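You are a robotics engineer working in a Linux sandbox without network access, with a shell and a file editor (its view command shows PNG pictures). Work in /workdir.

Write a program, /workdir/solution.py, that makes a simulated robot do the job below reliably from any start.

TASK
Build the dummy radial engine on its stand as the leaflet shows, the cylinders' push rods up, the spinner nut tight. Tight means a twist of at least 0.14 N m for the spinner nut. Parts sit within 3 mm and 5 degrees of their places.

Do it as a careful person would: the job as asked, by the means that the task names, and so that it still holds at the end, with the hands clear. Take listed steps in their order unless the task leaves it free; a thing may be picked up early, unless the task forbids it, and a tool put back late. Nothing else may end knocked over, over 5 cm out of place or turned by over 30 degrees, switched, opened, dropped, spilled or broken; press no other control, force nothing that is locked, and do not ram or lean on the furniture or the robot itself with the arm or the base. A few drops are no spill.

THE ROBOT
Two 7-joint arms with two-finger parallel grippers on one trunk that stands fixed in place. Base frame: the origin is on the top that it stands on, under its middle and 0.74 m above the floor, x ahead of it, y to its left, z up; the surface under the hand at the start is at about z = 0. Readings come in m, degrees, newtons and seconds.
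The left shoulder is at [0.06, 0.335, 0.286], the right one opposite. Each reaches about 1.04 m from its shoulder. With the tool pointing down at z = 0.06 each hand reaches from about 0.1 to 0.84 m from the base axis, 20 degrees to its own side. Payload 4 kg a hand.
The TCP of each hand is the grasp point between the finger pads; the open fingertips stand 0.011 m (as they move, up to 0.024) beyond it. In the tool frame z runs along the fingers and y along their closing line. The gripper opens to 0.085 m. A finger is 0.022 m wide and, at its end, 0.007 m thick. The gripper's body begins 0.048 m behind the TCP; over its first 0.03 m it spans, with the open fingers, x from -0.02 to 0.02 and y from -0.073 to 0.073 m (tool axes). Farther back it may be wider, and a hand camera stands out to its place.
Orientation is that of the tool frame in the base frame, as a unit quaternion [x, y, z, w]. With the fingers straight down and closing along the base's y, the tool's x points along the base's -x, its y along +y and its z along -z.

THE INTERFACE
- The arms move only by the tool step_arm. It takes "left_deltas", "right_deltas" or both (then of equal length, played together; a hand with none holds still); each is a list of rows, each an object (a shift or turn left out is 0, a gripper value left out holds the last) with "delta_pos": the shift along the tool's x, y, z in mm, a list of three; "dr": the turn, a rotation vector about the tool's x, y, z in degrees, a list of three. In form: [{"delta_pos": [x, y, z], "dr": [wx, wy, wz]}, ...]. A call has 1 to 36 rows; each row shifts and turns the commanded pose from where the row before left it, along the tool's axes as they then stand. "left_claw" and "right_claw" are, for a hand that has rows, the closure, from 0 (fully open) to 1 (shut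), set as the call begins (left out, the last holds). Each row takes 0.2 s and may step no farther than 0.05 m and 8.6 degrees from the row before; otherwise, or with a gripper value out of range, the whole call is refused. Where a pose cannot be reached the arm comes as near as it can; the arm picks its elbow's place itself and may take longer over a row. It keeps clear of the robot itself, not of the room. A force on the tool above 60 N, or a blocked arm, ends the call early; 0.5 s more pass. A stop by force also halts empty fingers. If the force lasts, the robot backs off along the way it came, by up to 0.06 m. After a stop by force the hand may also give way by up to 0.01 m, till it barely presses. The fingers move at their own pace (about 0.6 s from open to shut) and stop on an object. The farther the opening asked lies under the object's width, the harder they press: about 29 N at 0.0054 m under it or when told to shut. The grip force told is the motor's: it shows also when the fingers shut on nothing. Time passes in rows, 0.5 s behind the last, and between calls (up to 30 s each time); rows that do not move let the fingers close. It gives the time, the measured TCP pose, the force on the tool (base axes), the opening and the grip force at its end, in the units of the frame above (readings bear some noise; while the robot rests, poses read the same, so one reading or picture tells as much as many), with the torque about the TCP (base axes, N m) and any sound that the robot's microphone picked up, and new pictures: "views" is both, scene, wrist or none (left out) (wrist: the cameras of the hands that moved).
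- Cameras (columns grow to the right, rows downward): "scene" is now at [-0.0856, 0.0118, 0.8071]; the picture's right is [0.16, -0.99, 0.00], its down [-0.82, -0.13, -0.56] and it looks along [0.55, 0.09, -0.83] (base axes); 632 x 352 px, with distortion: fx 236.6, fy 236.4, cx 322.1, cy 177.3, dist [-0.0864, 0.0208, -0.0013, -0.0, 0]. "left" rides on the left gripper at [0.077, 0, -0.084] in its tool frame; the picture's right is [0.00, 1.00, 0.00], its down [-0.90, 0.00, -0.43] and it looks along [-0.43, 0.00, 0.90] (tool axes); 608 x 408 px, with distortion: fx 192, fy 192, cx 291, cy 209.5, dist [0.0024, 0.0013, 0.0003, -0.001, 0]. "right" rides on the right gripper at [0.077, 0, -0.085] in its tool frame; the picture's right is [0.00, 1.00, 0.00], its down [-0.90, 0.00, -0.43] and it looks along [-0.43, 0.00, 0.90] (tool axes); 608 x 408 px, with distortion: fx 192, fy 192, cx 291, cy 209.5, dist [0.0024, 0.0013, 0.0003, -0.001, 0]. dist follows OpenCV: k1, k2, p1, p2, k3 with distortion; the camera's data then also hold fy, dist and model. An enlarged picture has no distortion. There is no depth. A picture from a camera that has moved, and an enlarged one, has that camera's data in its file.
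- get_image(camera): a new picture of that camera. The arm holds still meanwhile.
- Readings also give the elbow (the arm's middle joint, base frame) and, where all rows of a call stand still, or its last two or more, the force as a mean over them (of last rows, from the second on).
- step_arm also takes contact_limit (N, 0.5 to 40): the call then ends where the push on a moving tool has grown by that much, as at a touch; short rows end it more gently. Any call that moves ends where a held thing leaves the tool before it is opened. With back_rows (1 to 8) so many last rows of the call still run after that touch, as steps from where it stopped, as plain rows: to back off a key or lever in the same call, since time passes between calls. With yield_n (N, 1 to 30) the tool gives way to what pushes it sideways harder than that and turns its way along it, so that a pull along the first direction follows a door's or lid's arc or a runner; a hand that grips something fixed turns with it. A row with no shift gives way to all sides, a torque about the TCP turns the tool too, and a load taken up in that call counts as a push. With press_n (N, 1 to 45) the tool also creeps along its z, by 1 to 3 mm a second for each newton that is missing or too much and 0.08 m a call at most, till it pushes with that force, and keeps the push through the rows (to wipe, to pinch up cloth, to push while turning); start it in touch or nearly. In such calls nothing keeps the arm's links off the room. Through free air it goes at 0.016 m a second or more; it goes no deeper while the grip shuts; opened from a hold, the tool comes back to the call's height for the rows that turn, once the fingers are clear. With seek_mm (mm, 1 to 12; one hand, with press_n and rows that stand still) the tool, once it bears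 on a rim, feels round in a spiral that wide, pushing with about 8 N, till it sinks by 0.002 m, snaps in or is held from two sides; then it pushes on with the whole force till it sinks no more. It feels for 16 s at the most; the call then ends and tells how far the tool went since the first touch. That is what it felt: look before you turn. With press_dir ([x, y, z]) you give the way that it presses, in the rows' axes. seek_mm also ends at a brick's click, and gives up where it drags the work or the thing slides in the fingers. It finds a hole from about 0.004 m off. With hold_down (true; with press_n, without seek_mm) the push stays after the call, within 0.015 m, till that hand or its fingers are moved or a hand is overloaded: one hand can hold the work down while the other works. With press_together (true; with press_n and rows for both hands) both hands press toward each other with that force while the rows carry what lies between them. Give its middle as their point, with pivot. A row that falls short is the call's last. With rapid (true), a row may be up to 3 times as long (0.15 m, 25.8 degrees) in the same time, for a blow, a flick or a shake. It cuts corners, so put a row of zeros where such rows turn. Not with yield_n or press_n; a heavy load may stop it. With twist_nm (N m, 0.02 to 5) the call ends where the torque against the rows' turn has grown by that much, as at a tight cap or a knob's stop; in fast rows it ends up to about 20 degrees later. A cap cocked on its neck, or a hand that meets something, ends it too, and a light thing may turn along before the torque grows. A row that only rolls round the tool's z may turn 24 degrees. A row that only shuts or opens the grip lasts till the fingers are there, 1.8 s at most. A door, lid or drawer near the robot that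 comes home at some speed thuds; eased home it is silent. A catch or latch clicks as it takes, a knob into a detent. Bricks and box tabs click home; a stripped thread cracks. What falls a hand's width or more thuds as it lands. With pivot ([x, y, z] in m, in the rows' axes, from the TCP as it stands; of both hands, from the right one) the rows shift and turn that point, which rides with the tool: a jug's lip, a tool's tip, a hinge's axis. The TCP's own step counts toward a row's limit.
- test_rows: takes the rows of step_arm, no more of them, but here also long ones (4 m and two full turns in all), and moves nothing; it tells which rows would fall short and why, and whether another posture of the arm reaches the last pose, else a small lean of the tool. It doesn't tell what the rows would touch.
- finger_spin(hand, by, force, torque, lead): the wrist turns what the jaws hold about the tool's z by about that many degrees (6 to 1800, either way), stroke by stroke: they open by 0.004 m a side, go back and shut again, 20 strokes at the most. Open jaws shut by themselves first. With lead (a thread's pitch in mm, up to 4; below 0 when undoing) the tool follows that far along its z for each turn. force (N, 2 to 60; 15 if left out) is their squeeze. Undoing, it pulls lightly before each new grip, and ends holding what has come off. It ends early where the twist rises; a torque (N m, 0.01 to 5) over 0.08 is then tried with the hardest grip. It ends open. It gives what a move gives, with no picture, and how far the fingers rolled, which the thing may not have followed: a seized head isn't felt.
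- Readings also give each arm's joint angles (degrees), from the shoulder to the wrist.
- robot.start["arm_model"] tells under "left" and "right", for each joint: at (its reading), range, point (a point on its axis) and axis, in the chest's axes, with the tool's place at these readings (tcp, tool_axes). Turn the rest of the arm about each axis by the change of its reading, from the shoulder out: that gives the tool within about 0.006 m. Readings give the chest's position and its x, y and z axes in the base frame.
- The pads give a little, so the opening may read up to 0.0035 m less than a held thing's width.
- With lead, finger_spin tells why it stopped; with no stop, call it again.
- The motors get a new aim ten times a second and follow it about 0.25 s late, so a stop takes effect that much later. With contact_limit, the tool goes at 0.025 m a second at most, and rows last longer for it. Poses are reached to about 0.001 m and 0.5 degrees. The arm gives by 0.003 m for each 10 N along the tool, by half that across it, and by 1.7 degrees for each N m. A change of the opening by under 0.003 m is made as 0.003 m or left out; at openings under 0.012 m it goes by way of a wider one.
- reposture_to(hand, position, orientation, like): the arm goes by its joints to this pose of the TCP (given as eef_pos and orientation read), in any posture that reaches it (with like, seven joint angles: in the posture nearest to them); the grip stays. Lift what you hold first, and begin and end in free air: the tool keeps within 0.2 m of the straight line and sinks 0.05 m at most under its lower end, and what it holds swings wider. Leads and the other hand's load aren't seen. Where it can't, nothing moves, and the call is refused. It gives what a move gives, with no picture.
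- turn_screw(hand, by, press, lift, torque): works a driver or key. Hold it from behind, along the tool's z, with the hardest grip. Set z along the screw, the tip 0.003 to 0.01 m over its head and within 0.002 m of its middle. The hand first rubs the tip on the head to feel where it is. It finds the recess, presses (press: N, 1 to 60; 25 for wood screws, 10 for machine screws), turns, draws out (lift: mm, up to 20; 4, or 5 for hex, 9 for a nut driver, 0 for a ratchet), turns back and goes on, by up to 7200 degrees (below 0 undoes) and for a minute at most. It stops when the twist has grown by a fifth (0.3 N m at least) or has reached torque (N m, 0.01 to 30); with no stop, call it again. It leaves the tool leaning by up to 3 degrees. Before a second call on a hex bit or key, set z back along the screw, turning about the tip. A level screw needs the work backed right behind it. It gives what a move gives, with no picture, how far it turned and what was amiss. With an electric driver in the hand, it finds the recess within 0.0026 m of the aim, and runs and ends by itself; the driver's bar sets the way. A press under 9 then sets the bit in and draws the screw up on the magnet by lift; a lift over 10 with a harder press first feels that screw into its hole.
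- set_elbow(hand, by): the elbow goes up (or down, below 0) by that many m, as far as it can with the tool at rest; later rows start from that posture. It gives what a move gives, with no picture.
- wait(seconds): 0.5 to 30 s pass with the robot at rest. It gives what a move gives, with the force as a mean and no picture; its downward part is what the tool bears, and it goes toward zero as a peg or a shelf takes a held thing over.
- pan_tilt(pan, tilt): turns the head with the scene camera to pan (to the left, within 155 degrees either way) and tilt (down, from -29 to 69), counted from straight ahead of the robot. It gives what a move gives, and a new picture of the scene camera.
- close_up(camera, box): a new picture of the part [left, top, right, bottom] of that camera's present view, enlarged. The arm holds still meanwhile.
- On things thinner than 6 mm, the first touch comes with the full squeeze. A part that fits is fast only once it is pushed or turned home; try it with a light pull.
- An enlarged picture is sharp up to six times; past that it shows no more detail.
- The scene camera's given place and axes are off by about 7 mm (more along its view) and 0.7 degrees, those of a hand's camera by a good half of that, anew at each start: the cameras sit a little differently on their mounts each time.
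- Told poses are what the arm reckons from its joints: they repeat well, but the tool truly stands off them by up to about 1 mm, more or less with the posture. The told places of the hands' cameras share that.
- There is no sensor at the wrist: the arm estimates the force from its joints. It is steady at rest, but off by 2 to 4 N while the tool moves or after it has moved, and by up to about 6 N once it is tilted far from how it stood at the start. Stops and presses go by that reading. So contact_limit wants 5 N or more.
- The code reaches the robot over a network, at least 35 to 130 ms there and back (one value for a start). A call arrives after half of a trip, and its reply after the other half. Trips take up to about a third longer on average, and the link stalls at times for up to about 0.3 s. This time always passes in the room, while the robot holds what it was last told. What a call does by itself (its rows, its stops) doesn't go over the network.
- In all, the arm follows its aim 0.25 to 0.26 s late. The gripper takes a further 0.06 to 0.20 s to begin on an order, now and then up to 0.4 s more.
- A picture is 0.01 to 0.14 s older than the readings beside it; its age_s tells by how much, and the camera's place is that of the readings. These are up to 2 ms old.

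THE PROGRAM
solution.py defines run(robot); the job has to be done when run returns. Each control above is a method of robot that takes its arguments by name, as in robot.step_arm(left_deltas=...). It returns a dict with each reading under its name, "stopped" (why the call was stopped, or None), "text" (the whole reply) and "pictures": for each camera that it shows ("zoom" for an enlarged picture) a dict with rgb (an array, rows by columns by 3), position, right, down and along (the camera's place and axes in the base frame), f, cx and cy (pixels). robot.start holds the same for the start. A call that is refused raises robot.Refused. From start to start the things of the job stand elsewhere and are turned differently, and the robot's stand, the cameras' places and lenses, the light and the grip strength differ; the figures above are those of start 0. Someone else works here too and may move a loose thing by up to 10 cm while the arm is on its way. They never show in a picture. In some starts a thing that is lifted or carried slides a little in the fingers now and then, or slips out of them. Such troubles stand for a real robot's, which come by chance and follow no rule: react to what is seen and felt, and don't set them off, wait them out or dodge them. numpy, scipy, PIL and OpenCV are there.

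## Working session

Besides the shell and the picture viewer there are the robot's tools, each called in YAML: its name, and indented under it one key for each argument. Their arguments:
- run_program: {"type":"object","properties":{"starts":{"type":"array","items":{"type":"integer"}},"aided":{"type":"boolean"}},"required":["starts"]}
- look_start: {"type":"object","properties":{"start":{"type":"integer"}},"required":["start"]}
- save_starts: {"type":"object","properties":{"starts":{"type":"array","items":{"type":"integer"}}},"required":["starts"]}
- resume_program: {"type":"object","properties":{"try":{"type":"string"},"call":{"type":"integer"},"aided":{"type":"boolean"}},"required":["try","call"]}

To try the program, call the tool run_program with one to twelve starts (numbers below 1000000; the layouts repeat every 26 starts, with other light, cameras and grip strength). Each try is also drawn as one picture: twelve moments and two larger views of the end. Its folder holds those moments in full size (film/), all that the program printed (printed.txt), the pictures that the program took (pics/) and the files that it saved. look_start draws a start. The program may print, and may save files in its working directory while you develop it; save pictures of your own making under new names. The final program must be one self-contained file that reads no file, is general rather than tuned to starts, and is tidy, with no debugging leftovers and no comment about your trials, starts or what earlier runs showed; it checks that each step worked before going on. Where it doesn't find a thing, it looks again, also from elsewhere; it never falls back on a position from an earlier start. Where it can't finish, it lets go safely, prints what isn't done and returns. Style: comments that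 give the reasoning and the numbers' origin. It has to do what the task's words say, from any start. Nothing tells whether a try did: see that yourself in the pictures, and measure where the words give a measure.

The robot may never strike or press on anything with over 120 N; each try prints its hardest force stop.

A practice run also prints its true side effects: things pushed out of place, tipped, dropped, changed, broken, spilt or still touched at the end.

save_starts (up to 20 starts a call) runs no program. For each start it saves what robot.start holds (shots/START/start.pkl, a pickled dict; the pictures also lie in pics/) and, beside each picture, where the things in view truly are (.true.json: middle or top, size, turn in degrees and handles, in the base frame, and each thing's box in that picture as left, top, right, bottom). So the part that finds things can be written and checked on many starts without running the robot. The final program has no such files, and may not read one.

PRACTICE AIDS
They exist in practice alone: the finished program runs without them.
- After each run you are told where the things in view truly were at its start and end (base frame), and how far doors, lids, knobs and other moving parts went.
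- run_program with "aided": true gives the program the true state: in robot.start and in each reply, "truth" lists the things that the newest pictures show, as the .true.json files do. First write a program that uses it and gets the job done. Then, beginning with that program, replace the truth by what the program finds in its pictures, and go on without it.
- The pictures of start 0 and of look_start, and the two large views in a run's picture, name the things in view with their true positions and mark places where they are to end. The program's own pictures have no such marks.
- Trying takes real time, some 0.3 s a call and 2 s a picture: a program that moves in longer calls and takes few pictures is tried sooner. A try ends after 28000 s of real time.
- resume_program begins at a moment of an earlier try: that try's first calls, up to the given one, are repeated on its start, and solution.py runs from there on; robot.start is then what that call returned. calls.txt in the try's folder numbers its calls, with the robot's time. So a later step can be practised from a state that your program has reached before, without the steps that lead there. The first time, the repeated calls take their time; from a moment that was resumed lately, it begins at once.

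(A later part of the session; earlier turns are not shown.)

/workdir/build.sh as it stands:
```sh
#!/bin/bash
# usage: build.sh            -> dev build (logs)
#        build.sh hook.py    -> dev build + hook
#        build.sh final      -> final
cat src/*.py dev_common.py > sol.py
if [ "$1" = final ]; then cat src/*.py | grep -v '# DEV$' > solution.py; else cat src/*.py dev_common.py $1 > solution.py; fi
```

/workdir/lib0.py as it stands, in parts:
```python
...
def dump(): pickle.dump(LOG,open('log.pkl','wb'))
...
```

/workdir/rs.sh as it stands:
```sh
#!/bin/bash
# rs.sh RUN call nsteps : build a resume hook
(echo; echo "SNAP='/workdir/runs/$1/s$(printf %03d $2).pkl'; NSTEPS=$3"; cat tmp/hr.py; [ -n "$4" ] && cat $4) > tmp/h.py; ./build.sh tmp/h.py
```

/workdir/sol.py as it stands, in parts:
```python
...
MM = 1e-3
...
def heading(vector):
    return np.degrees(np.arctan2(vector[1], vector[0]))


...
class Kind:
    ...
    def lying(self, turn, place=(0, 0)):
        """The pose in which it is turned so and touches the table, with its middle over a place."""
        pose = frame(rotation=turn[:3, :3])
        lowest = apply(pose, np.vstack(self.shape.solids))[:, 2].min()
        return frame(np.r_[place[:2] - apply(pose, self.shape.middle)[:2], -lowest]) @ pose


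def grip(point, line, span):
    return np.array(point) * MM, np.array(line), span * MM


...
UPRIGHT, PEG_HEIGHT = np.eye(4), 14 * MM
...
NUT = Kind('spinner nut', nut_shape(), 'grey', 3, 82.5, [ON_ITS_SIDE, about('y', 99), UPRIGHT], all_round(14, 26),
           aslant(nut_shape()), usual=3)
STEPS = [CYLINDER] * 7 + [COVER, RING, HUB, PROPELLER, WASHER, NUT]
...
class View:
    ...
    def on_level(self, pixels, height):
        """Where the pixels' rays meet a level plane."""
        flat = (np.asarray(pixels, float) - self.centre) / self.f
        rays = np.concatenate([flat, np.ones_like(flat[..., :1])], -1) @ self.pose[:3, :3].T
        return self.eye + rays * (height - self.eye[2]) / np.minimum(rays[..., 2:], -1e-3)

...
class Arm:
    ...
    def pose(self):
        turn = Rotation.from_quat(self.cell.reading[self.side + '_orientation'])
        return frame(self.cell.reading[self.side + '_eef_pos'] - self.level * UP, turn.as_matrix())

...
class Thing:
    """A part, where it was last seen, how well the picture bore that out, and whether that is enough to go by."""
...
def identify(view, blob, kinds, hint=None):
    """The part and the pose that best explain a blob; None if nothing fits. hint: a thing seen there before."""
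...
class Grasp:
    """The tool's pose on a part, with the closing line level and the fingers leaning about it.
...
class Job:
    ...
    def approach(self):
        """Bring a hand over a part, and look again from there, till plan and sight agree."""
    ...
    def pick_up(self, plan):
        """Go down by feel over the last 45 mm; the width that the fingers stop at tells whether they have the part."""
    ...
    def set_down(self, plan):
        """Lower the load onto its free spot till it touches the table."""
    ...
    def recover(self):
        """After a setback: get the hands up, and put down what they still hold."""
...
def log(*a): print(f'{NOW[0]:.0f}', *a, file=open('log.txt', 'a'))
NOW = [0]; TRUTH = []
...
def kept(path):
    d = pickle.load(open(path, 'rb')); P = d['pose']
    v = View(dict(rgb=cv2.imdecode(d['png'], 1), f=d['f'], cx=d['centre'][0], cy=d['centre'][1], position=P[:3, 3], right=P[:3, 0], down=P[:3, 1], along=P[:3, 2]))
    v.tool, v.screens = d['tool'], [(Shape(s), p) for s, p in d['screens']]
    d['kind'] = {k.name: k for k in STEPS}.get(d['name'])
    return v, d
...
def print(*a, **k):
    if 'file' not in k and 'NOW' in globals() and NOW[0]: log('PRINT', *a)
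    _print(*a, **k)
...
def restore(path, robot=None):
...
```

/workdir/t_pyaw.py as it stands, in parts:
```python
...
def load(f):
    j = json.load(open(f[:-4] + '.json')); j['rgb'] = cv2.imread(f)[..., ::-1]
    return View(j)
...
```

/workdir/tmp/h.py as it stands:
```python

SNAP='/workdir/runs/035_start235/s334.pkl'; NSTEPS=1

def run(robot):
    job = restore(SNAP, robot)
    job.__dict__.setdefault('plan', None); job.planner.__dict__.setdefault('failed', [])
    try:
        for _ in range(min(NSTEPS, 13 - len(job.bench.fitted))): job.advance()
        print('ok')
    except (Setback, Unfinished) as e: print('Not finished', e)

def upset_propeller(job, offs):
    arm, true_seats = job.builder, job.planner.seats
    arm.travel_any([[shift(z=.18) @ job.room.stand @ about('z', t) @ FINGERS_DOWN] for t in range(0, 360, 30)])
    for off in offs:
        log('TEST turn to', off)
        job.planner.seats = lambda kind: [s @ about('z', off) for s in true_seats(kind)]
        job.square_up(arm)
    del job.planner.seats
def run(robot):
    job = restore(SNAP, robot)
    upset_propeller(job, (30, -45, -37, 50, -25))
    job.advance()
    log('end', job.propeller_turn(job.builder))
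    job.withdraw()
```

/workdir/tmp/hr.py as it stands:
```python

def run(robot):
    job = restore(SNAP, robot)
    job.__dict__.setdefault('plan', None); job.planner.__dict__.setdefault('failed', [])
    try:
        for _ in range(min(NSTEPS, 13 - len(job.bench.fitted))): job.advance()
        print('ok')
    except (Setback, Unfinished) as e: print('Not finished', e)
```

View /workdir/tmp/m.png

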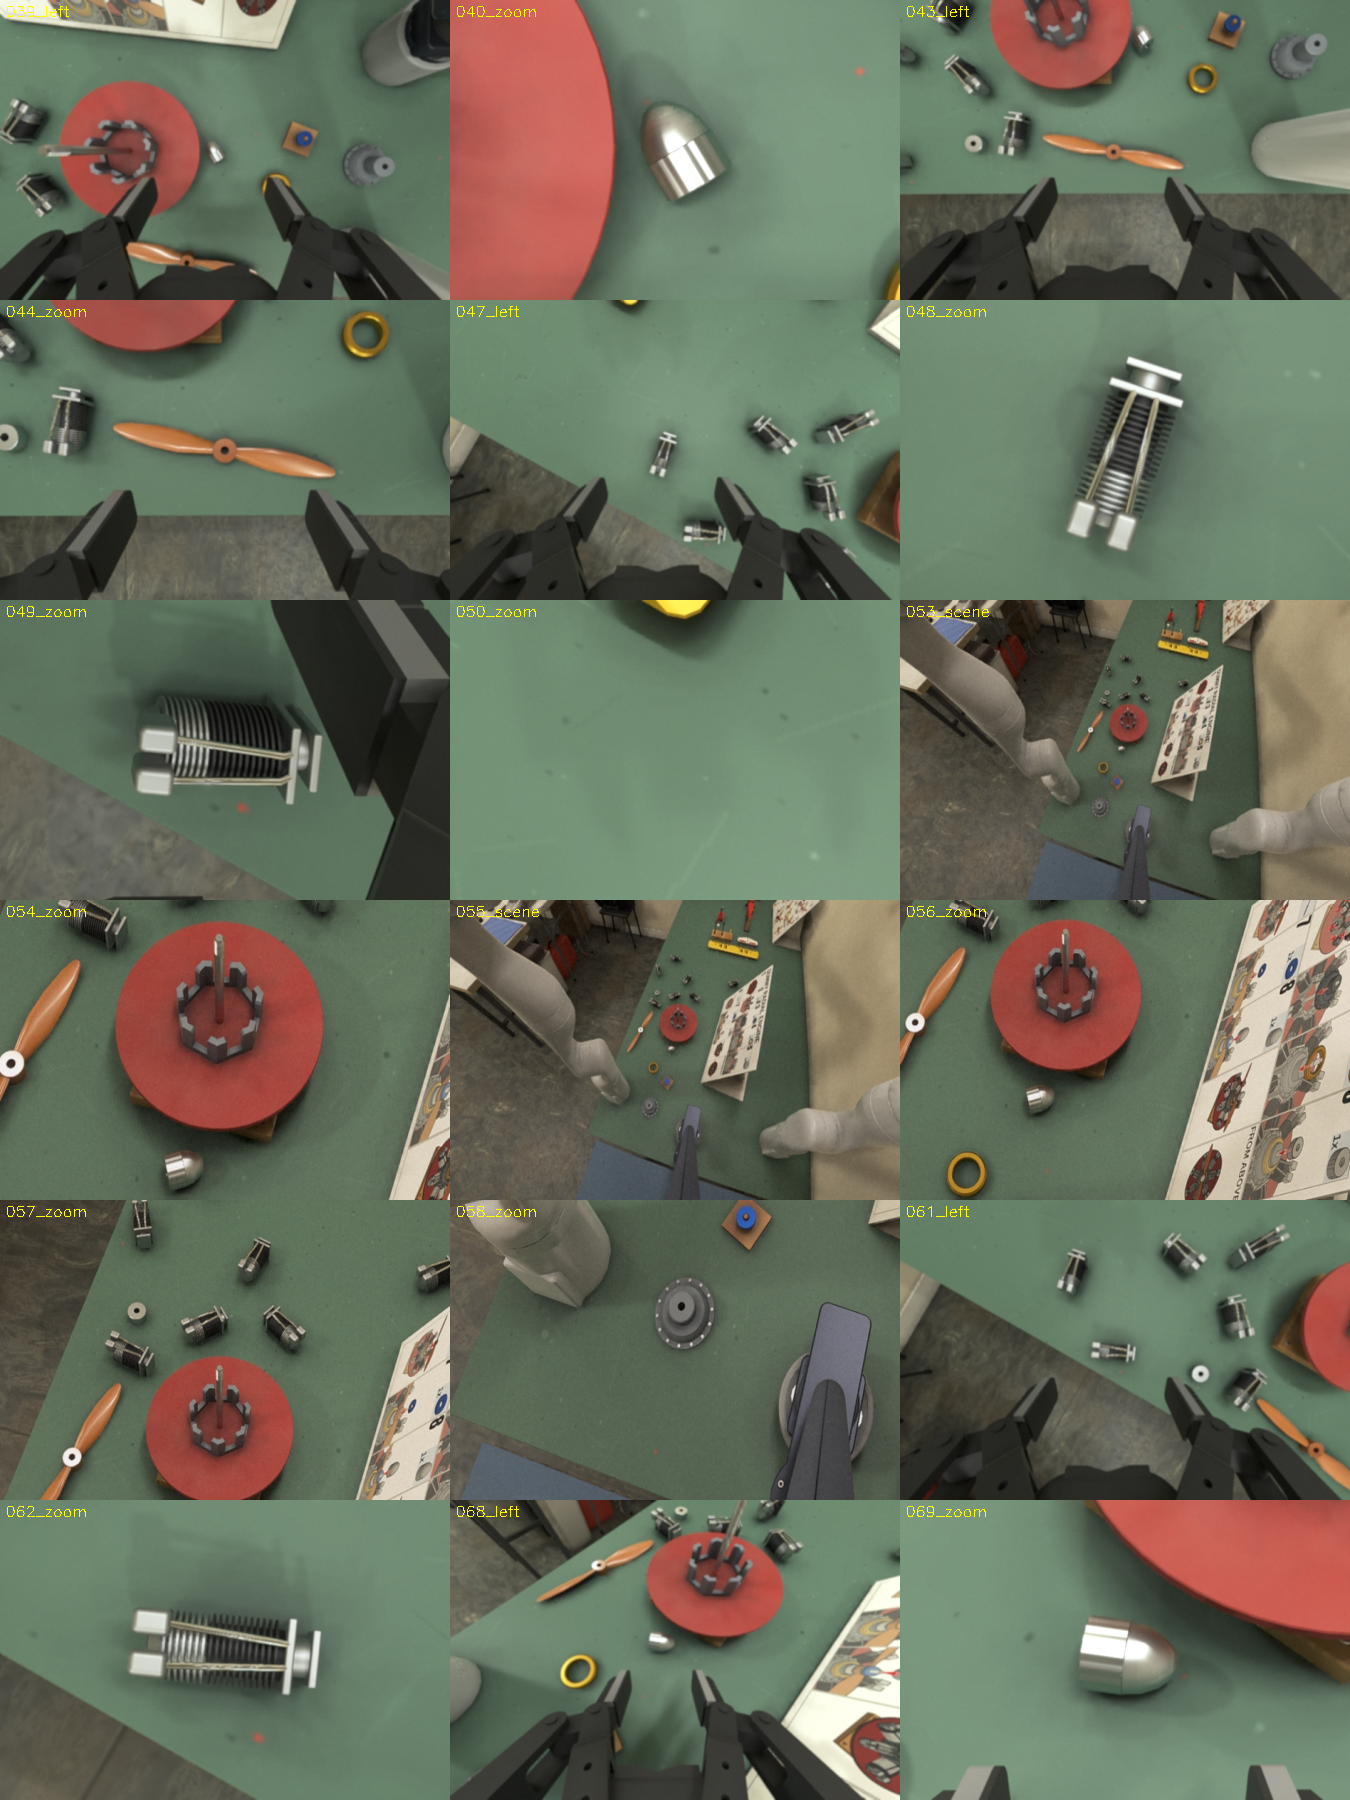

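```bash
cd /workdir; cat t_nut.py; cat t_id3.py | head -50; nproc; sed -n 78,95p src/f_survey.py
```

```text
from sol import *
import pt,os
from mont import mont
os.chdir('tmp')
X=nudge(np.array([-3.3,-3.56,1.86,-0.39,-0.07,-0.07])*np.repeat([MM,DEG],3))
for n in ('029','032'):
    v=View(pt.load(f'../runs/005_start1/pics/{n}_zoom'),X)
    poses=[shift(.614,.405)@about('z',a)@shift(-.0165)@NUT.rests[0] for a in range(0,360,10)]
    for k,(m,p) in enumerate(v.search(NUT.shape,poses,.02,mask=~v.colours['table'])):
        q,share=v.refine(NUT.shape,p,(2,2,.3,.3,.3,6))
        print(n,round(m,2),apply(q,NUT.shape.middle).round(4),round(heading(q[:3,2]),1),round(share,2))
        if k==0: show(v,[(NUT.shape,q)],'nut')
mont(['v001_nut.jpg','v002_nut.jpg'],2,out='m.png',size=(912,612))
import os; os.environ['OMP_NUM_THREADS']='1'
from sol import *
import sol,sys,time,collections
from multiprocessing import Pool
cv2.setNumThreads(1)
def one(a):
    f,t=a; v,d=kept(f); blob=cv2.imdecode(d['blob'],0)>0
    sol.RIVALS[:]=[]
    h=d.get('hint'); h=h and Thing({k.name:k for k in STEPS}[h[0]],h[1],2,h[2])
    th=identify(v,blob,dict.fromkeys(STEPS),h)
    tag=f.split('/')[1]+' '+f.split('/k')[1].split('_')[0]
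    if th is None: return tag,('missed' if t else 'none'),t and t['name'],0,list(RIVALS),None,0
    if t is None: return tag,'false',None,th.merit,list(RIVALS),th.kind.name,0
    e=norm(th.middle-t['centre'])/MM; tilt=np.degrees(np.arccos(np.clip(th.pose[2,2],-1,1)))
    ok=th.kind is NAMES[t['name']] and e<5.5 and (abs(tilt-t['tilt'])<15 or t['tilt']>170)
    if ok and th.kind is CYLINDER and t['tilt']<5: ok=abs((heading(th.pose[:3,0])-t['yaw']+180)%360-180)<8
    return tag,'ok' if ok else 'wrong',t['name'],th.merit,list(RIVALS),f"{th.kind.name} tilt {tilt:.0f}/{t['tilt']} ax {heading(th.pose[:3,2]):.0f}/{t['yaw']}",e
if __name__=='__main__':
    S=pickle.load(open('tmp/idset.pkl','rb'))
    if len(sys.argv)>1 and sys.argv[1]!='all': S=[s for s in S if s[1] and any(a in s[1]['name'] for a in sys.argv[1].split(','))]
    t0=time.time(); R=Pool(2).map(one,S,4); pickle.dump(R,open('tmp/idres.pkl','wb'))
    for name in dict.fromkeys(r[2] for r in R):
        r=[x for x in R if x[2]==name]; m=[x[3] for x in r if x[1]=='ok']
        print(name,dict(collections.Counter(x[1] for x in r)),np.percentile(m,[0,10,50]).round(2) if m else '', 'err',np.percentile([x[6] for x in r if x[1]=='ok'],[50,90]).round(1) if m else '','bad merits',sorted([float(round(x[3],2)) for x in r if x[1] in('wrong','false')])[::-1][:8])
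    print(round(time.time()-t0),'s')
2
    """A part, where it was last seen, how well the picture bore that out, and whether that is enough to go by."""

    def __init__(self, kind, pose, merit=0.0, sure=True):
        self.kind, self.pose, self.merit, self.sure = kind, pose, merit, sure

    @property
    def middle(self):
        return apply(self.pose, self.kind.shape.middle)

    @property
    def upright(self):
        return self.pose[2, 2] > 0.95


def blobs(view, mask, least_area=120 * MM ** 2):
    """The patches of a mask that are big enough for a part: (mask, place on the table, size)."""
    closed = cv2.morphologyEx(mask.astype(np.uint8), cv2.MORPH_CLOSE, np.ones((3, 3), np.uint8))
    count, labels, stats, centres = cv2.connectedComponentsWithStats(closed)
```

```bash
cd /workdir; cat > t_ny.py <<'EOF'
"""yaw error of a lying nut over all saved close-ups"""
import os; os.environ['OMP_NUM_THREADS']='1'
from sol import *
import sol, sys, glob, time, builtins; print = builtins.print
from multiprocessing import Pool
cv2.setNumThreads(1)
def collect():
    S = []
    for f in sorted(glob.glob('runs/0[23]*/k*_found.pkl') + glob.glob('runs/04*/k*_found.pkl')):
        d = pickle.load(open(f, 'rb'))
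        if not d.get('truth') or d.get('tool') is None: continue
        v, d = kept(f); blob = cv2.imdecode(d['blob'], 0) > 0
        at = v.on_level(np.argwhere(blob).mean(0)[::-1], .012)
        t = min(d['truth'], key=lambda t: norm(np.array(t['centre']) - at))
        if t['name'] == 'spinner nut' and t['tilt'] > 60 and norm(np.array(t['centre']) - at) < .02: S.append((f, t))
    pickle.dump(S, open('tmp/nutset.pkl', 'wb'))
def one(a):
    f, t = a; v, d = kept(f); blob = cv2.imdecode(d['blob'], 0) > 0
    h = d.get('hint'); h = h and Thing({k.name: k for k in STEPS}[h[0]], h[1], 2, h[2])
    th = identify(v, blob, [NUT], h)
    dist = norm(v.eye - t['centre'])
    if th is None: return f, None, t['yaw'], t['tilt'], 0, dist, 0, 0
    return f, heading(th.pose[:3, 2]), t['yaw'], t['tilt'], th.merit, dist, np.degrees(np.arccos(th.pose[2, 2])), norm(th.middle - t['centre']) / MM
if __name__ == '__main__':
    if 'collect' in sys.argv: collect()
    S = pickle.load(open('tmp/nutset.pkl', 'rb')); t0 = time.time()
    R = Pool(2).map(one, S, 4); pickle.dump(R, open('tmp/nutres.pkl', 'wb'))
    if 'v' in sys.argv:
        for f, a, y, tilt, m, dist, tl, e in R:
            print(f[5:-10], a and round(a), y, 'err', a and round((a - y + 180) % 360 - 180), 'tilt', tilt, round(tl), 'm', round(m, 2), 'dist', round(dist, 2), 'e', round(e, 1))
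    for near in True, False:
        e = np.array([abs((a - y + 180) % 360 - 180) if a is not None else 999 for f, a, y, tilt, m, dist, *_ in R if (dist < .25) == near and tilt < 93])
        print('near' if near else 'far', len(e), 'median', np.median(e).round(1), '>12:', (e > 12).sum(), '>30:', (e > 30).sum(), 'none', (e > 900).sum())
    print(round(time.time() - t0), 's')
EOF
python t_ny.py collect v | awk 'NR<=200' | cut -c1-110
```

```text
020_start3/k007 62 75.0 err -13 tilt 90 90 m 2.11 dist 0.52 e 2.1
020_start3/k108 62 75.0 err -13 tilt 90 90 m 2.16 dist 0.31 e 1.5
020_start45/k005 29 22.0 err 7 tilt 90 90 m 2.07 dist 0.52 e 1.5
020_start45/k014 28 22.0 err 6 tilt 90 90 m 2.09 dist 0.22 e 0.8
020_start45/k054 29 22.0 err 7 tilt 90 90 m 2.02 dist 0.23 e 1.0
020_start45/k058 29 22.0 err 7 tilt 90 90 m 2.21 dist 0.22 e 0.1
020_start5/k019 -92 -103.0 err 11 tilt 90 90 m 1.83 dist 0.23 e 1.3
020_start5/k023 -95 -103.0 err 8 tilt 90 90 m 2.07 dist 0.33 e 2.3
020_start5/k028 -94 -103.0 err 9 tilt 90 90 m 1.84 dist 0.23 e 3.5
020_start5/k099 -95 -103.0 err 8 tilt 90 90 m 2.2 dist 0.2 e 0.9
020_start5/k102 -48 10.0 err -58 tilt 99 90 m 2.06 dist 0.2 e 1.1
020_start54/k009 -180 -163.0 err -17 tilt 90 99 m 1.97 dist 0.55 e 2.8
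020_start54/k021 -173 -163.0 err -10 tilt 90 90 m 1.73 dist 0.23 e 0.9
020_start54/k080 -172 -163.0 err -9 tilt 90 90 m 2.4 dist 0.26 e 0.9
020_start56/k002 158 144.0 err 14 tilt 90 90 m 1.86 dist 0.48 e 1.8
020_start56/k015 157 144.0 err 13 tilt 90 99 m 1.81 dist 0.23 e 0.8
020_start56/k025 157 144.0 err 13 tilt 90 90 m 2.26 dist 0.19 e 0.8
020_start56/k027 150 144.0 err 6 tilt 90 90 m 2.09 dist 0.19 e 2.2
020_start56/k030 179 -130.0 err -51 tilt 99 90 m 1.78 dist 0.23 e 1.1
020_start56/k036 172 -130.0 err -58 tilt 99 99 m 2.08 dist 0.23 e 1.1
020_start56/k040 170 -130.0 err -60 tilt 99 99 m 2.04 dist 0.23 e 1.6
020_start56/k094 171 -130.0 err -59 tilt 99 99 m 2.09 dist 0.2 e 0.8
020_start56/k097 81 140.0 err -59 tilt 99 99 m 2.41 dist 0.26 e 1.5
020_start6/k014 -108 -126.0 err 18 tilt 90 90 m 2.15 dist 0.56 e 0.2
020_start6/k022 -111 -126.0 err 15 tilt 90 90 m 2.06 dist 0.28 e 1.1
020_start6/k024 -112 -126.0 err 14 tilt 90 90 m 1.91 dist 0.23 e 1.1
020_start6/k086 -111 -126.0 err 15 tilt 90 90 m 2.04 dist 0.2 e 0.3
020_start6/k090 -114 -52.0 err -62 tilt 99 99 m 2.0 dist 0.51 e 1.2
020_start6/k092 -111 -52.0 err -59 tilt 99 99 m 1.93 dist 0.23 e 0.7
020_start6/k094 -111 -52.0 err -59 tilt 99 99 m 2.0 dist 0.19 e 0.7
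020_start6/k097 69 129.0 err -60 tilt 99 99 m 2.38 dist 0.2 e 4.0
020_start64/k002 90 88.0 err 2 tilt 90 90 m 1.91 dist 0.47 e 1.5
020_start64/k015 93 88.0 err 5 tilt 90 90 m 1.92 dist 0.22 e 0.5
020_start64/k025 93 88.0 err 5 tilt 90 90 m 2.13 dist 0.19 e 0.9
020_start64/k060 179 119.0 err 60 tilt 99 99 m 2.15 dist 0.64 e 2.2
020_start64/k063 178 119.0 err 59 tilt 99 99 m 1.84 dist 0.22 e 0.9
020_start64/k093 -116 119.0 err 125 tilt 99 0 m 1.68 dist 0.19 e 5.0
020_start64/k095 178 119.0 err 59 tilt 99 99 m 2.48 dist 0.25 e 1.7
020_start64/k097 178 119.0 err 59 tilt 99 99 m 2.0 dist 0.19 e 1.3
020_start64/k100 171 111.0 err 60 tilt 99 99 m 2.1 dist 0.19 e 0.8
020_start64/k102 171 111.0 err 60 tilt 99 99 m 2.44 dist 0.19 e 1.4
020_start64/k104 170 111.0 err 59 tilt 99 99 m 1.87 dist 0.18 e 1.1
020_start64/k107 170 111.0 err 59 tilt 99 99 m 2.43 dist 0.19 e 2.2
020_start7/k006 141 141.0 err 0 tilt 90 90 m 1.97 dist 0.51 e 1.4
020_start7/k015 141 141.0 err 0 tilt 90 90 m 2.09 dist 0.23 e 0.4
020_start7/k111 137 141.0 err -4 tilt 90 90 m 2.08 dist 0.19 e 0.3
020_start7/k114 142 -160.0 err -58 tilt 99 90 m 2.12 dist 0.2 e 1.5
020_start7/k116 142 -160.0 err -58 tilt 99 90 m 2.01 dist 0.19 e 1.4
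020_start7/k118 115 54.0 err 61 tilt 99 99 m 1.99 dist 0.32 e 2.3
020_start7/k121 108 54.0 err 54 tilt 99 99 m 1.74 dist 0.23 e 1.9
020_start7/k125 113 54.0 err 59 tilt 99 99 m 2.0 dist 0.23 e 0.9
020_start7/k127 113 54.0 err 59 tilt 99 99 m 2.08 dist 0.2 e 1.6
020_start7/k129 112 54.0 err 58 tilt 99 90 m 2.07 dist 0.25 e 1.3
020_start8/k002 -168 -172.0 err 4 tilt 90 90 m 1.94 dist 0.48 e 2.6
027_start41/k023 73 92.0 err -19 tilt 90 90 m 2.11 dist 0.23 e 0.8
027_start7/k006 142 141.0 err 1 tilt 90 90 m 2.01 dist 0.51 e 1.0
027_start7/k025 143 141.0 err 2 tilt 90 90 m 2.05 dist 0.35 e 1.1
027_start7/k031 141 141.0 err 0 tilt 90 90 m 2.03 dist 0.37 e 1.1
028_start1/k008 -138 -148.0 err 10 tilt 90 90 m 2.15 dist 0.53 e 1.6
028_start1/k019 -135 -148.0 err 13 tilt 90 90 m 1.94 dist 0.23 e 0.6
028_start1/k082 -137 -148.0 err 11 tilt 90 90 m 2.37 dist 0.25 e 0.8
028_start18/k009 -30 -11.0 err -19 tilt 90 90 m 2.04 dist 0.57 e 2.2
028_start18/k021 -27 -11.0 err -16 tilt 90 90 m 1.88 dist 0.23 e 3.3
028_start18/k135 -27 -11.0 err -16 tilt 90 90 m 2.38 dist 0.2 e 1.4
028_start3/k007 60 75.0 err -15 tilt 90 90 m 2.16 dist 0.52 e 2.3
028_start3/k092 61 75.0 err -14 tilt 90 90 m 2.39 dist 0.25 e 1.6
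028_start4/k002 155 144.0 err 11 tilt 90 90 m 2.03 dist 0.48 e 0.8
028_start4/k015 158 144.0 err 14 tilt 90 90 m 2.07 dist 0.23 e 0.4
028_start4/k028 157 144.0 err 13 tilt 90 90 m 2.12 dist 0.2 e 1.5
028_start4/k030 157 144.0 err 13 tilt 90 90 m 2.29 dist 0.19 e 0.3
028_start4/k033 -161 -101.0 err -60 tilt 99 99 m 2.05 dist 0.23 e 0.8
028_start41/k023 73 92.0 err -19 tilt 90 90 m 2.16 dist 0.23 e 0.8
028_start41/k081 73 92.0 err -19 tilt 90 90 m 2.36 dist 0.2 e 0.7
028_start45/k005 29 22.0 err 7 tilt 90 90 m 2.06 dist 0.52 e 2.3
028_start45/k116 28 22.0 err 6 tilt 90 90 m 2.01 dist 0.19 e 1.0
028_start45/k119 -60 -119.0 err 59 tilt 99 99 m 1.94 dist 0.22 e 1.2
028_start45/k121 -60 -119.0 err 59 tilt 99 99 m 2.5 dist 0.19 e 1.4
028_start5/k021 -97 -103.0 err 6 tilt 90 90 m 2.0 dist 0.23 e 1.2
028_start5/k112 -95 -103.0 err 8 tilt 90 90 m 2.39 dist 0.2 e 0.5
028_start5/k114 -94 -103.0 err 9 tilt 90 90 m 2.4 dist 0.2 e 1.6
028_start5/k116 -95 -103.0 err 8 tilt 90 90 m 2.27 dist 0.2 e 1.1
028_start5/k119 87 28.0 err 59 tilt 99 99 m 2.05 dist 0.23 e 1.0
028_start5/k121 87 28.0 err 59 tilt 99 99 m 2.36 dist 0.26 e 2.2
028_start54/k009 -169 -163.0 err -6 tilt 90 90 m 1.96 dist 0.55 e 1.1
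028_start54/k085 -172 -163.0 err -9 tilt 90 90 m 2.35 dist 0.26 e 1.1
028_start54/k087 3 -87.0 err 90 tilt 90 90 m 2.16 dist 0.28 e 0.4
028_start54/k089 4 -87.0 err 91 tilt 90 90 m 2.33 dist 0.25 e 0.6
028_start54/k091 67 -24.0 err 91 tilt 90 90 m 2.08 dist 0.23 e 0.4
028_start54/k093 64 -24.0 err 88 tilt 90 90 m 2.16 dist 0.19 e 0.5
028_start54/k096 112 -8.0 err 120 tilt 99 99 m 1.63 dist 0.23 e 2.3
028_start54/k099 111 -8.0 err 119 tilt 99 99 m 2.15 dist 0.51 e 0.8
028_start54/k103 111 -8.0 err 119 tilt 99 99 m 2.13 dist 0.51 e 1.0
028_start54/k107 111 -8.0 err 119 tilt 99 99 m 2.13 dist 0.51 e 1.0
028_start54/k111 111 -8.0 err 119 tilt 99 99 m 2.1 dist 0.51 e 1.0
028_start54/k115 111 -8.0 err 119 tilt 99 99 m 2.19 dist 0.51 e 1.0
028_start54/k119 111 -8.0 err 119 tilt 99 99 m 2.12 dist 0.51 e 1.2
028_start54/k123 111 -8.0 err 119 tilt 99 99 m 2.11 dist 0.51 e 1.2
028_start54/k127 112 -8.0 err 120 tilt 99 99 m 2.11 dist 0.51 e 1.2
028_start54/k131 111 -8.0 err 119 tilt 99 99 m 2.16 dist 0.51 e 1.0
028_start54/k135 111 -8.0 err 119 tilt 99 99 m 2.2 dist 0.51 e 1.0
028_start54/k139 111 -8.0 err 119 tilt 99 99 m 2.11 dist 0.51 e 1.1
028_start54/k143 109 -8.0 err 117 tilt 99 99 m 2.1 dist 0.51 e 1.0
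028_start54/k147 111 -8.0 err 119 tilt 99 99 m 2.13 dist 0.51 e 1.1
028_start54/k151 111 -8.0 err 119 tilt 99 99 m 2.13 dist 0.51 e 1.1
028_start54/k155 111 -8.0 err 119 tilt 99 99 m 2.15 dist 0.51 e 1.1
028_start54/k159 111 -8.0 err 119 tilt 99 99 m 2.1 dist 0.51 e 1.1
028_start54/k163 111 -8.0 err 119 tilt 99 99 m 2.17 dist 0.51 e 1.0
028_start54/k167 111 -8.0 err 119 tilt 99 99 m 2.09 dist 0.51 e 1.0
028_start54/k171 111 -8.0 err 119 tilt 99 99 m 2.08 dist 0.51 e 1.0
028_start54/k175 112 -8.0 err 120 tilt 99 99 m 2.11 dist 0.51 e 1.2
028_start54/k179 111 -8.0 err 119 tilt 99 99 m 2.19 dist 0.51 e 1.1
028_start54/k183 112 -8.0 err 120 tilt 99 99 m 2.14 dist 0.51 e 1.1
028_start54/k187 111 -8.0 err 119 tilt 99 99 m 2.12 dist 0.51 e 1.1
028_start54/k191 111 -8.0 err 119 tilt 99 99 m 2.18 dist 0.51 e 1.0
028_start54/k195 111 -8.0 err 119 tilt 99 99 m 2.18 dist 0.51 e 1.0
028_start54/k199 111 -8.0 err 119 tilt 99 99 m 2.19 dist 0.51 e 1.0
028_start54/k203 112 -8.0 err 120 tilt 99 99 m 2.07 dist 0.51 e 1.1
028_start54/k206 111 -8.0 err 119 tilt 99 99 m 2.18 dist 0.19 e 0.7
028_start54/k209 90 -31.0 err 121 tilt 99 99 m 2.04 dist 0.23 e 0.9
028_start54/k211 81 -31.0 err 112 tilt 99 99 m 1.91 dist 0.19 e 1.6
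028_start54/k214 -118 121.0 err 121 tilt 99 99 m 2.08 dist 0.23 e 0.8
028_start54/k216 -118 121.0 err 121 tilt 99 99 m 2.26 dist 0.19 e 1.2
028_start54/k219 -105 134.0 err 121 tilt 99 99 m 2.04 dist 0.23 e 0.7
028_start54/k221 -105 134.0 err 121 tilt 99 99 m 2.4 dist 0.25 e 1.5
028_start6/k014 -113 -126.0 err 13 tilt 90 99 m 2.09 dist 0.56 e 2.7
028_start6/k018 -111 -126.0 err 15 tilt 90 90 m 1.85 dist 0.23 e 2.0
028_start6/k076 -111 -126.0 err 15 tilt 90 90 m 2.09 dist 0.2 e 0.8
028_start6/k079 78 -13.0 err 91 tilt 90 92 m 1.9 dist 0.23 e 1.1
028_start6/k081 77 -13.0 err 90 tilt 90 92 m 2.29 dist 0.26 e 1.8
028_start64/k002 92 88.0 err 4 tilt 90 99 m 1.8 dist 0.47 e 1.7
028_start64/k014 95 88.0 err 7 tilt 90 90 m 1.86 dist 0.22 e 0.8
028_start64/k028 93 88.0 err 5 tilt 90 90 m 2.17 dist 0.19 e 0.9
028_start64/k030 93 88.0 err 5 tilt 90 90 m 2.18 dist 0.19 e 0.8
028_start64/k033 -177 125.0 err 58 tilt 99 99 m 1.94 dist 0.22 e 0.8
028_start64/k088 -177 125.0 err 58 tilt 99 99 m 2.1 dist 0.19 e 1.4
028_start64/k090 -176 125.0 err 59 tilt 99 99 m 2.5 dist 0.2 e 3.3
028_start7/k006 142 141.0 err 1 tilt 90 90 m 2.02 dist 0.51 e 1.3
028_start7/k089 142 141.0 err 1 tilt 90 90 m 2.07 dist 0.19 e 0.5
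028_start7/k092 98 39.0 err 59 tilt 99 99 m 2.05 dist 0.23 e 0.9
028_start7/k094 99 39.0 err 60 tilt 99 99 m 2.47 dist 0.25 e 1.2
028_start8/k002 -168 -172.0 err 4 tilt 90 90 m 1.99 dist 0.48 e 2.0
028_start8/k016 -165 -172.0 err 7 tilt 90 90 m 2.07 dist 0.23 e 2.3
028_start8/k027 -168 -172.0 err 4 tilt 90 90 m 2.23 dist 0.19 e 0.5
032_start1/k010 -137 -148.0 err 11 tilt 90 90 m 2.41 dist 0.25 e 0.8
033_start10/k003 41 60.0 err -19 tilt 90 90 m 2.1 dist 0.49 e 1.1
033_start10/k085 41 60.0 err -19 tilt 90 90 m 2.3 dist 0.19 e 0.9
033_start10/k088 90 30.0 err 60 tilt 99 99 m 2.08 dist 0.23 e 1.2
033_start10/k090 90 30.0 err 60 tilt 99 99 m 2.41 dist 0.25 e 0.8
033_start11/k003 -140 -152.0 err 12 tilt 90 90 m 1.85 dist 0.51 e 2.7
033_start11/k017 -139 -152.0 err 13 tilt 90 90 m 2.19 dist 0.23 e 0.9
033_start11/k090 -139 -152.0 err 13 tilt 90 90 m 2.38 dist 0.25 e 1.2
033_start13/k012 158 153.0 err 5 tilt 90 90 m 2.16 dist 0.58 e 1.1
033_start13/k096 159 153.0 err 6 tilt 90 90 m 2.16 dist 0.19 e 0.9
033_start13/k099 -109 -168.0 err 59 tilt 99 99 m 2.06 dist 0.22 e 1.2
033_start13/k101 -109 -168.0 err 59 tilt 99 99 m 2.36 dist 0.25 e 1.9
033_start14/k002 -59 -66.0 err 7 tilt 90 90 m 1.77 dist 0.49 e 3.1
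033_start14/k014 -60 -66.0 err 6 tilt 90 90 m 1.87 dist 0.23 e 2.1
033_start14/k030 -53 -66.0 err 13 tilt 90 90 m 1.78 dist 0.21 e 0.6
033_start14/k032 4 -115.0 err 119 tilt 99 99 m 1.95 dist 0.24 e 0.8
033_start14/k034 6 -115.0 err 121 tilt 99 99 m 2.28 dist 0.2 e 1.1
033_start14/k037 49 -72.0 err 121 tilt 99 99 m 1.93 dist 0.23 e 1.4
033_start14/k093 48 -72.0 err 120 tilt 99 99 m 2.01 dist 0.2 e 0.9
033_start14/k096 93 -27.0 err 120 tilt 99 99 m 1.86 dist 0.23 e 1.4
033_start14/k098 94 -27.0 err 121 tilt 99 99 m 2.32 dist 0.26 e 2.1
033_start16/k004 -80 -88.0 err 8 tilt 90 90 m 1.93 dist 0.48 e 2.6
033_start16/k084 -79 -88.0 err 9 tilt 90 90 m 2.18 dist 0.18 e 0.1
033_start16/k087 148 89.0 err 59 tilt 99 99 m 2.03 dist 0.22 e 0.7
033_start16/k089 148 89.0 err 59 tilt 99 99 m 2.43 dist 0.24 e 2.6
033_start20/k008 -52 -46.0 err -6 tilt 90 90 m 2.13 dist 0.56 e 3.5
033_start20/k093 -51 -46.0 err -5 tilt 90 90 m 2.25 dist 0.19 e 1.6
033_start20/k096 -47 -109.0 err 62 tilt 99 99 m 1.87 dist 0.23 e 2.0
033_start20/k098 -48 -109.0 err 61 tilt 99 99 m 2.11 dist 0.19 e 1.5
033_start20/k101 -93 -154.0 err 61 tilt 99 99 m 1.7 dist 0.23 e 3.0
033_start20/k103 -95 -154.0 err 59 tilt 99 99 m 2.37 dist 0.25 e 1.4
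033_start21/k028 68 90.0 err -22 tilt 90 90 m 2.03 dist 0.23 e 1.0
033_start21/k133 68 90.0 err -22 tilt 90 90 m 2.35 dist 0.26 e 1.0
033_start22/k004 38 40.0 err -2 tilt 90 90 m 2.11 dist 0.49 e 0.8
033_start23/k003 106 108.0 err -2 tilt 90 90 m 1.99 dist 0.5 e 0.8
033_start23/k028 105 108.0 err -3 tilt 90 90 m 2.11 dist 0.2 e 3.1
033_start23/k031 -167 -79.0 err -88 tilt 90 92 m 1.88 dist 0.24 e 1.4
033_start23/k085 -168 -79.0 err -89 tilt 90 92 m 2.0 dist 0.2 e 2.8
033_start23/k088 -122 -62.0 err -60 tilt 99 101 m 1.75 dist 0.24 e 1.7
033_start23/k090 -122 -62.0 err -60 tilt 99 101 m 2.33 dist 0.21 e 1.8
033_start24/k009 90 93.0 err -3 tilt 90 90 m 1.97 dist 0.53 e 2.8
033_start24/k016 90 93.0 err -3 tilt 90 90 m 1.86 dist 0.23 e 1.2
033_start25/k009 -142 -151.0 err 9 tilt 90 90 m 2.1 dist 0.55 e 0.4
033_start25/k023 -142 -151.0 err 9 tilt 90 90 m 2.11 dist 0.23 e 1.6
033_start25/k085 -142 -151.0 err 9 tilt 90 90 m 2.31 dist 0.2 e 0.8
033_start25/k088 -100 -40.0 err -60 tilt 99 99 m 2.02 dist 0.23 e 1.1
033_start25/k090 -99 -40.0 err -59 tilt 99 99 m 2.49 dist 0.26 e 3.4
033_start25/k092 116 -155.0 err -89 tilt 90 90 m 2.19 dist 0.25 e 0.9
033_start25/k094 117 -155.0 err -88 tilt 90 90 m 2.19 dist 0.25 e 2.0
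033_start25/k097 69 163.0 err -94 tilt 99 90 m 1.78 dist 0.23 e 2.2
033_start25/k099 69 163.0 err -94 tilt 99 90 m 2.21 dist 0.2 e 2.2
033_start9/k004 -13 -9.0 err -4 tilt 90 90 m 2.17 dist 0.48 e 0.8
033_start9/k088 -13 -9.0 err -4 tilt 90 90 m 2.37 dist 0.19 e 1.1
033_start9/k091 31 121.0 err -90 tilt 90 92 m 1.97 dist 0.22 e 0.7
033_start9/k093 32 121.0 err -89 tilt 90 92 m 2.45 dist 0.19 e 1.2
034_start208/k006 109 114.0 err -5 tilt 90 99 m 1.73 dist 0.5 e 2.6
034_start208/k016 111 114.0 err -3 tilt 90 90 m 1.84 dist 0.23 e 0.7
```

```bash
cd /workdir; cat > tmp/grips.py <<'EOF'

def run(robot):
    job = restore(SNAP, robot); P = job.planner; arm = job.builder
    NUT.spare_grips += [grip((0, 0, 16.5), (0, 0, s), 33) for s in (1, -1)]
    P.is_handy = lambda *a: True
    opts = P.options; want = [0, 0]
    _init = Grasp.__init__
    def init(self, thing, g, lean, righting):
        _init(self, thing, g, lean, righting); self.alpha = round(np.degrees(np.arccos(abs(g[1][2])))); self.lean = lean; self.g = g; self.righting = righting
        # + where the lean takes the fingertips away from the contact on the base's rim
        tool = self.tool; self.sign = np.sign(g[1][1] * g[1][2]) * np.sign(g[1][2]) if g[1][1] else 0
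    Grasp.__init__ = init
    P.options = lambda *a, **k: (p for p in opts(*a, **k) if p.arm is arm and not p.grasp.righting and (p.grasp.alpha, abs(p.grasp.lean)) == tuple(want))
    for lean in 0, 15, 30, 45:
        for alpha in 0, 10, 30, 50, 70, 0, 10, 30, 50:
            if lean == 0 and alpha == 0 and want[0] == 70: break
            want[:] = alpha, lean; P.failed = []
            try:
                if job.upset: job.recover()
                plan = job.approach(); g = plan.grasp
                tag = f'TRIAL alpha {alpha} lean {g.lean} line {g.g[1].round(2)} up {plan.thing.pose[2,2]:.2f} span {g.span/MM:.0f}'
                job.pick_up(plan); w = arm.opening
                job.set_down(plan)
                log(tag, 'held', round(w / MM, 1))
            except Setback as e:
                log(tag, 'FAILED', e); job.upset = True
                if isinstance(e, Slip): job.bench.things.append(Thing(e.kind, e.kind.lying(UPRIGHT, e.place), sure=False))
            except Unfinished as e:
                log('no plan', want, e)
            if NOW[0] > 2100: return
EOF
./rs.sh 035_start235 334 1 tmp/grips.py
```

```text
(no output)
```

resume_program:
  try: "035_start235"
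  call: 334
  aided: true

```text
start 235: the program ran to its end; ended at 1533 s after 670 calls; force stops 0; side effects: none; picture: runs/041_start235/film.png
truly, at the start (base frame, m): finned cylinder middle [0.883, 0.304, 0.015], turned 37.0 degrees; finned cylinder middle [0.575, 0.292, 0.015], turned -74.0 degrees; finned cylinder middle [0.698, 0.323, 0.015], turned -54.0 degrees; finned cylinder middle [0.77, 0.402, 0.015], turned 164.0 degrees; finned cylinder middle [0.577, 0.134, 0.015], turned -45.0 degrees; finned cylinder middle [0.68, 0.118, 0.015], turned -22.0 degrees; finned cylinder middle [0.822, 0.203, 0.015], turned -54.0 degrees; crankcase cover middle [0.281, 0.233, 0.015], turned -178.0 degrees; ignition ring middle [0.306, 0.113, 0.005], turned -147.0 degrees; drive hub middle [0.117, 0.148, 0.006], turned 49.0 degrees; wooden propeller middle [0.373, 0.386, 0.006], turned 16.0 degrees; propeller washer middle [0.183, 0.305, 0.016], turned 171.0 degrees; spinner nut middle [0.614, 0.405, 0.013], turned -148.0 degrees; leaflet middle [0.474, -0.072, 0.133], turned -173.0 degrees; washer peg middle [0.183, 0.305, 0.011], turned 171.0 degrees
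truly, at the end (base frame, m): finned cylinder middle [0.424, 0.26, 0.059], turned 116.0 degrees; finned cylinder middle [0.475, 0.26, 0.059], turned 64.0 degrees; finned cylinder middle [0.496, 0.171, 0.059], turned -38.0 degrees; finned cylinder middle [0.393, 0.22, 0.059], turned 167.0 degrees; finned cylinder middle [0.45, 0.149, 0.059], turned -90.0 degrees; finned cylinder middle [0.507, 0.22, 0.059], turned 13.0 degrees; finned cylinder middle [0.405, 0.171, 0.059], turned -141.0 degrees; crankcase cover middle [0.45, 0.207, 0.083], turned -179.0 degrees; ignition ring middle [0.45, 0.207, 0.087], turned -147.0 degrees; wooden propeller middle [0.45, 0.207, 0.116], turned 1.0 degrees; propeller washer middle [0.45, 0.207, 0.124], turned 174.0 degrees; spinner nut middle [0.66, 0.199, 0.013], turned -174.0 degrees; leaflet middle [0.474, -0.072, 0.133], turned -173.0 degrees
```

```bash
cd /workdir; grep -E "TRIAL|no plan|PRINT| held " runs/041_start235/log.txt | cut -c1-140 | grep -E "TRIAL|no plan|PRINT"
```

```text
562 TRIAL alpha 0 lean 0 line [0 0 1] up 0.00 span 33 held 32.8
587 TRIAL alpha 10 lean 0 line [ 0.   -0.17  0.98] up 0.00 span 35 held 34.8
611 TRIAL alpha 30 lean 0 line [ 0.   -0.5   0.87] up -0.16 span 36 held 35.5
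637 TRIAL alpha 50 lean 0 line [ 0.   -0.77  0.64] up 0.00 span 34 held 25.2
662 TRIAL alpha 70 lean 0 line [ 0.   -0.94  0.34] up -0.16 span 31 held 25.2
692 TRIAL alpha 0 lean 15 line [ 0  0 -1] up -0.16 span 33 held 33.7
714 TRIAL alpha 10 lean 15 line [ 0.    0.17 -0.98] up -0.16 span 35 held 35.2
738 TRIAL alpha 30 lean 15 line [ 0.   -0.5  -0.87] up -0.16 span 36 held 36.0
760 TRIAL alpha 50 lean 15 line [ 0.   -0.77 -0.64] up -0.16 span 34 held 34.0
799 TRIAL alpha 70 lean 15 line [ 0.   -0.94 -0.34] up -0.16 span 31 held 25.2
834 TRIAL alpha 0 lean 15 line [ 0  0 -1] up -0.16 span 33 held 33.7
857 TRIAL alpha 10 lean 15 line [ 0.    0.17 -0.98] up -0.00 span 35 held 34.8
882 TRIAL alpha 30 lean 15 line [ 0.    0.5  -0.87] up -0.16 span 36 held 36.0
906 TRIAL alpha 50 lean 15 line [ 0.    0.77 -0.64] up -0.16 span 34 held 25.2
955 no plan [0, 30] no spinner nut can be found and reached
1007 no plan [10, 30] no spinner nut can be found and reached
1038 TRIAL alpha 30 lean 30 line [ 0.   -0.5  -0.87] up 0.00 span 36 held 35.5
1059 TRIAL alpha 50 lean 30 line [ 0.   -0.77 -0.64] up -0.16 span 34 held 34.0
1080 TRIAL alpha 70 lean 30 line [ 0.   -0.94 -0.34] up -0.16 span 31 held 25.2
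1121 no plan [0, 30] no spinner nut can be found and reached
1165 no plan [10, 30] no spinner nut can be found and reached
1208 no plan [30, 30] no spinner nut can be found and reached
1233 TRIAL alpha 50 lean 30 line [ 0.   -0.77  0.64] up -0.16 span 34 held 25.2
1276 no plan [0, 45] no spinner nut can be found and reached
1320 no plan [10, 45] no spinner nut can be found and reached
1334 TRIAL alpha 30 lean 45 line [ 0.   -0.5  -0.87] up -0.16 span 36 FAILED the fingers missed the spinner nut
1362 TRIAL alpha 50 lean 45 line [ 0.   -0.77  0.64] up 0.00 span 34 FAILED the fingers missed the spinner nut
1394 TRIAL alpha 70 lean 45 line [ 0.   -0.94  0.34] up 0.00 span 31 held 26.0
1436 no plan [0, 45] no spinner nut can be found and reached
1480 no plan [10, 45] no spinner nut can be found and reached
1507 TRIAL alpha 30 lean 45 line [ 0.   -0.5   0.87] up -0.15 span 36 held 35.5
1533 TRIAL alpha 50 lean 45 line [ 0.   -0.77  0.64] up -0.15 span 34 held 33.7
```

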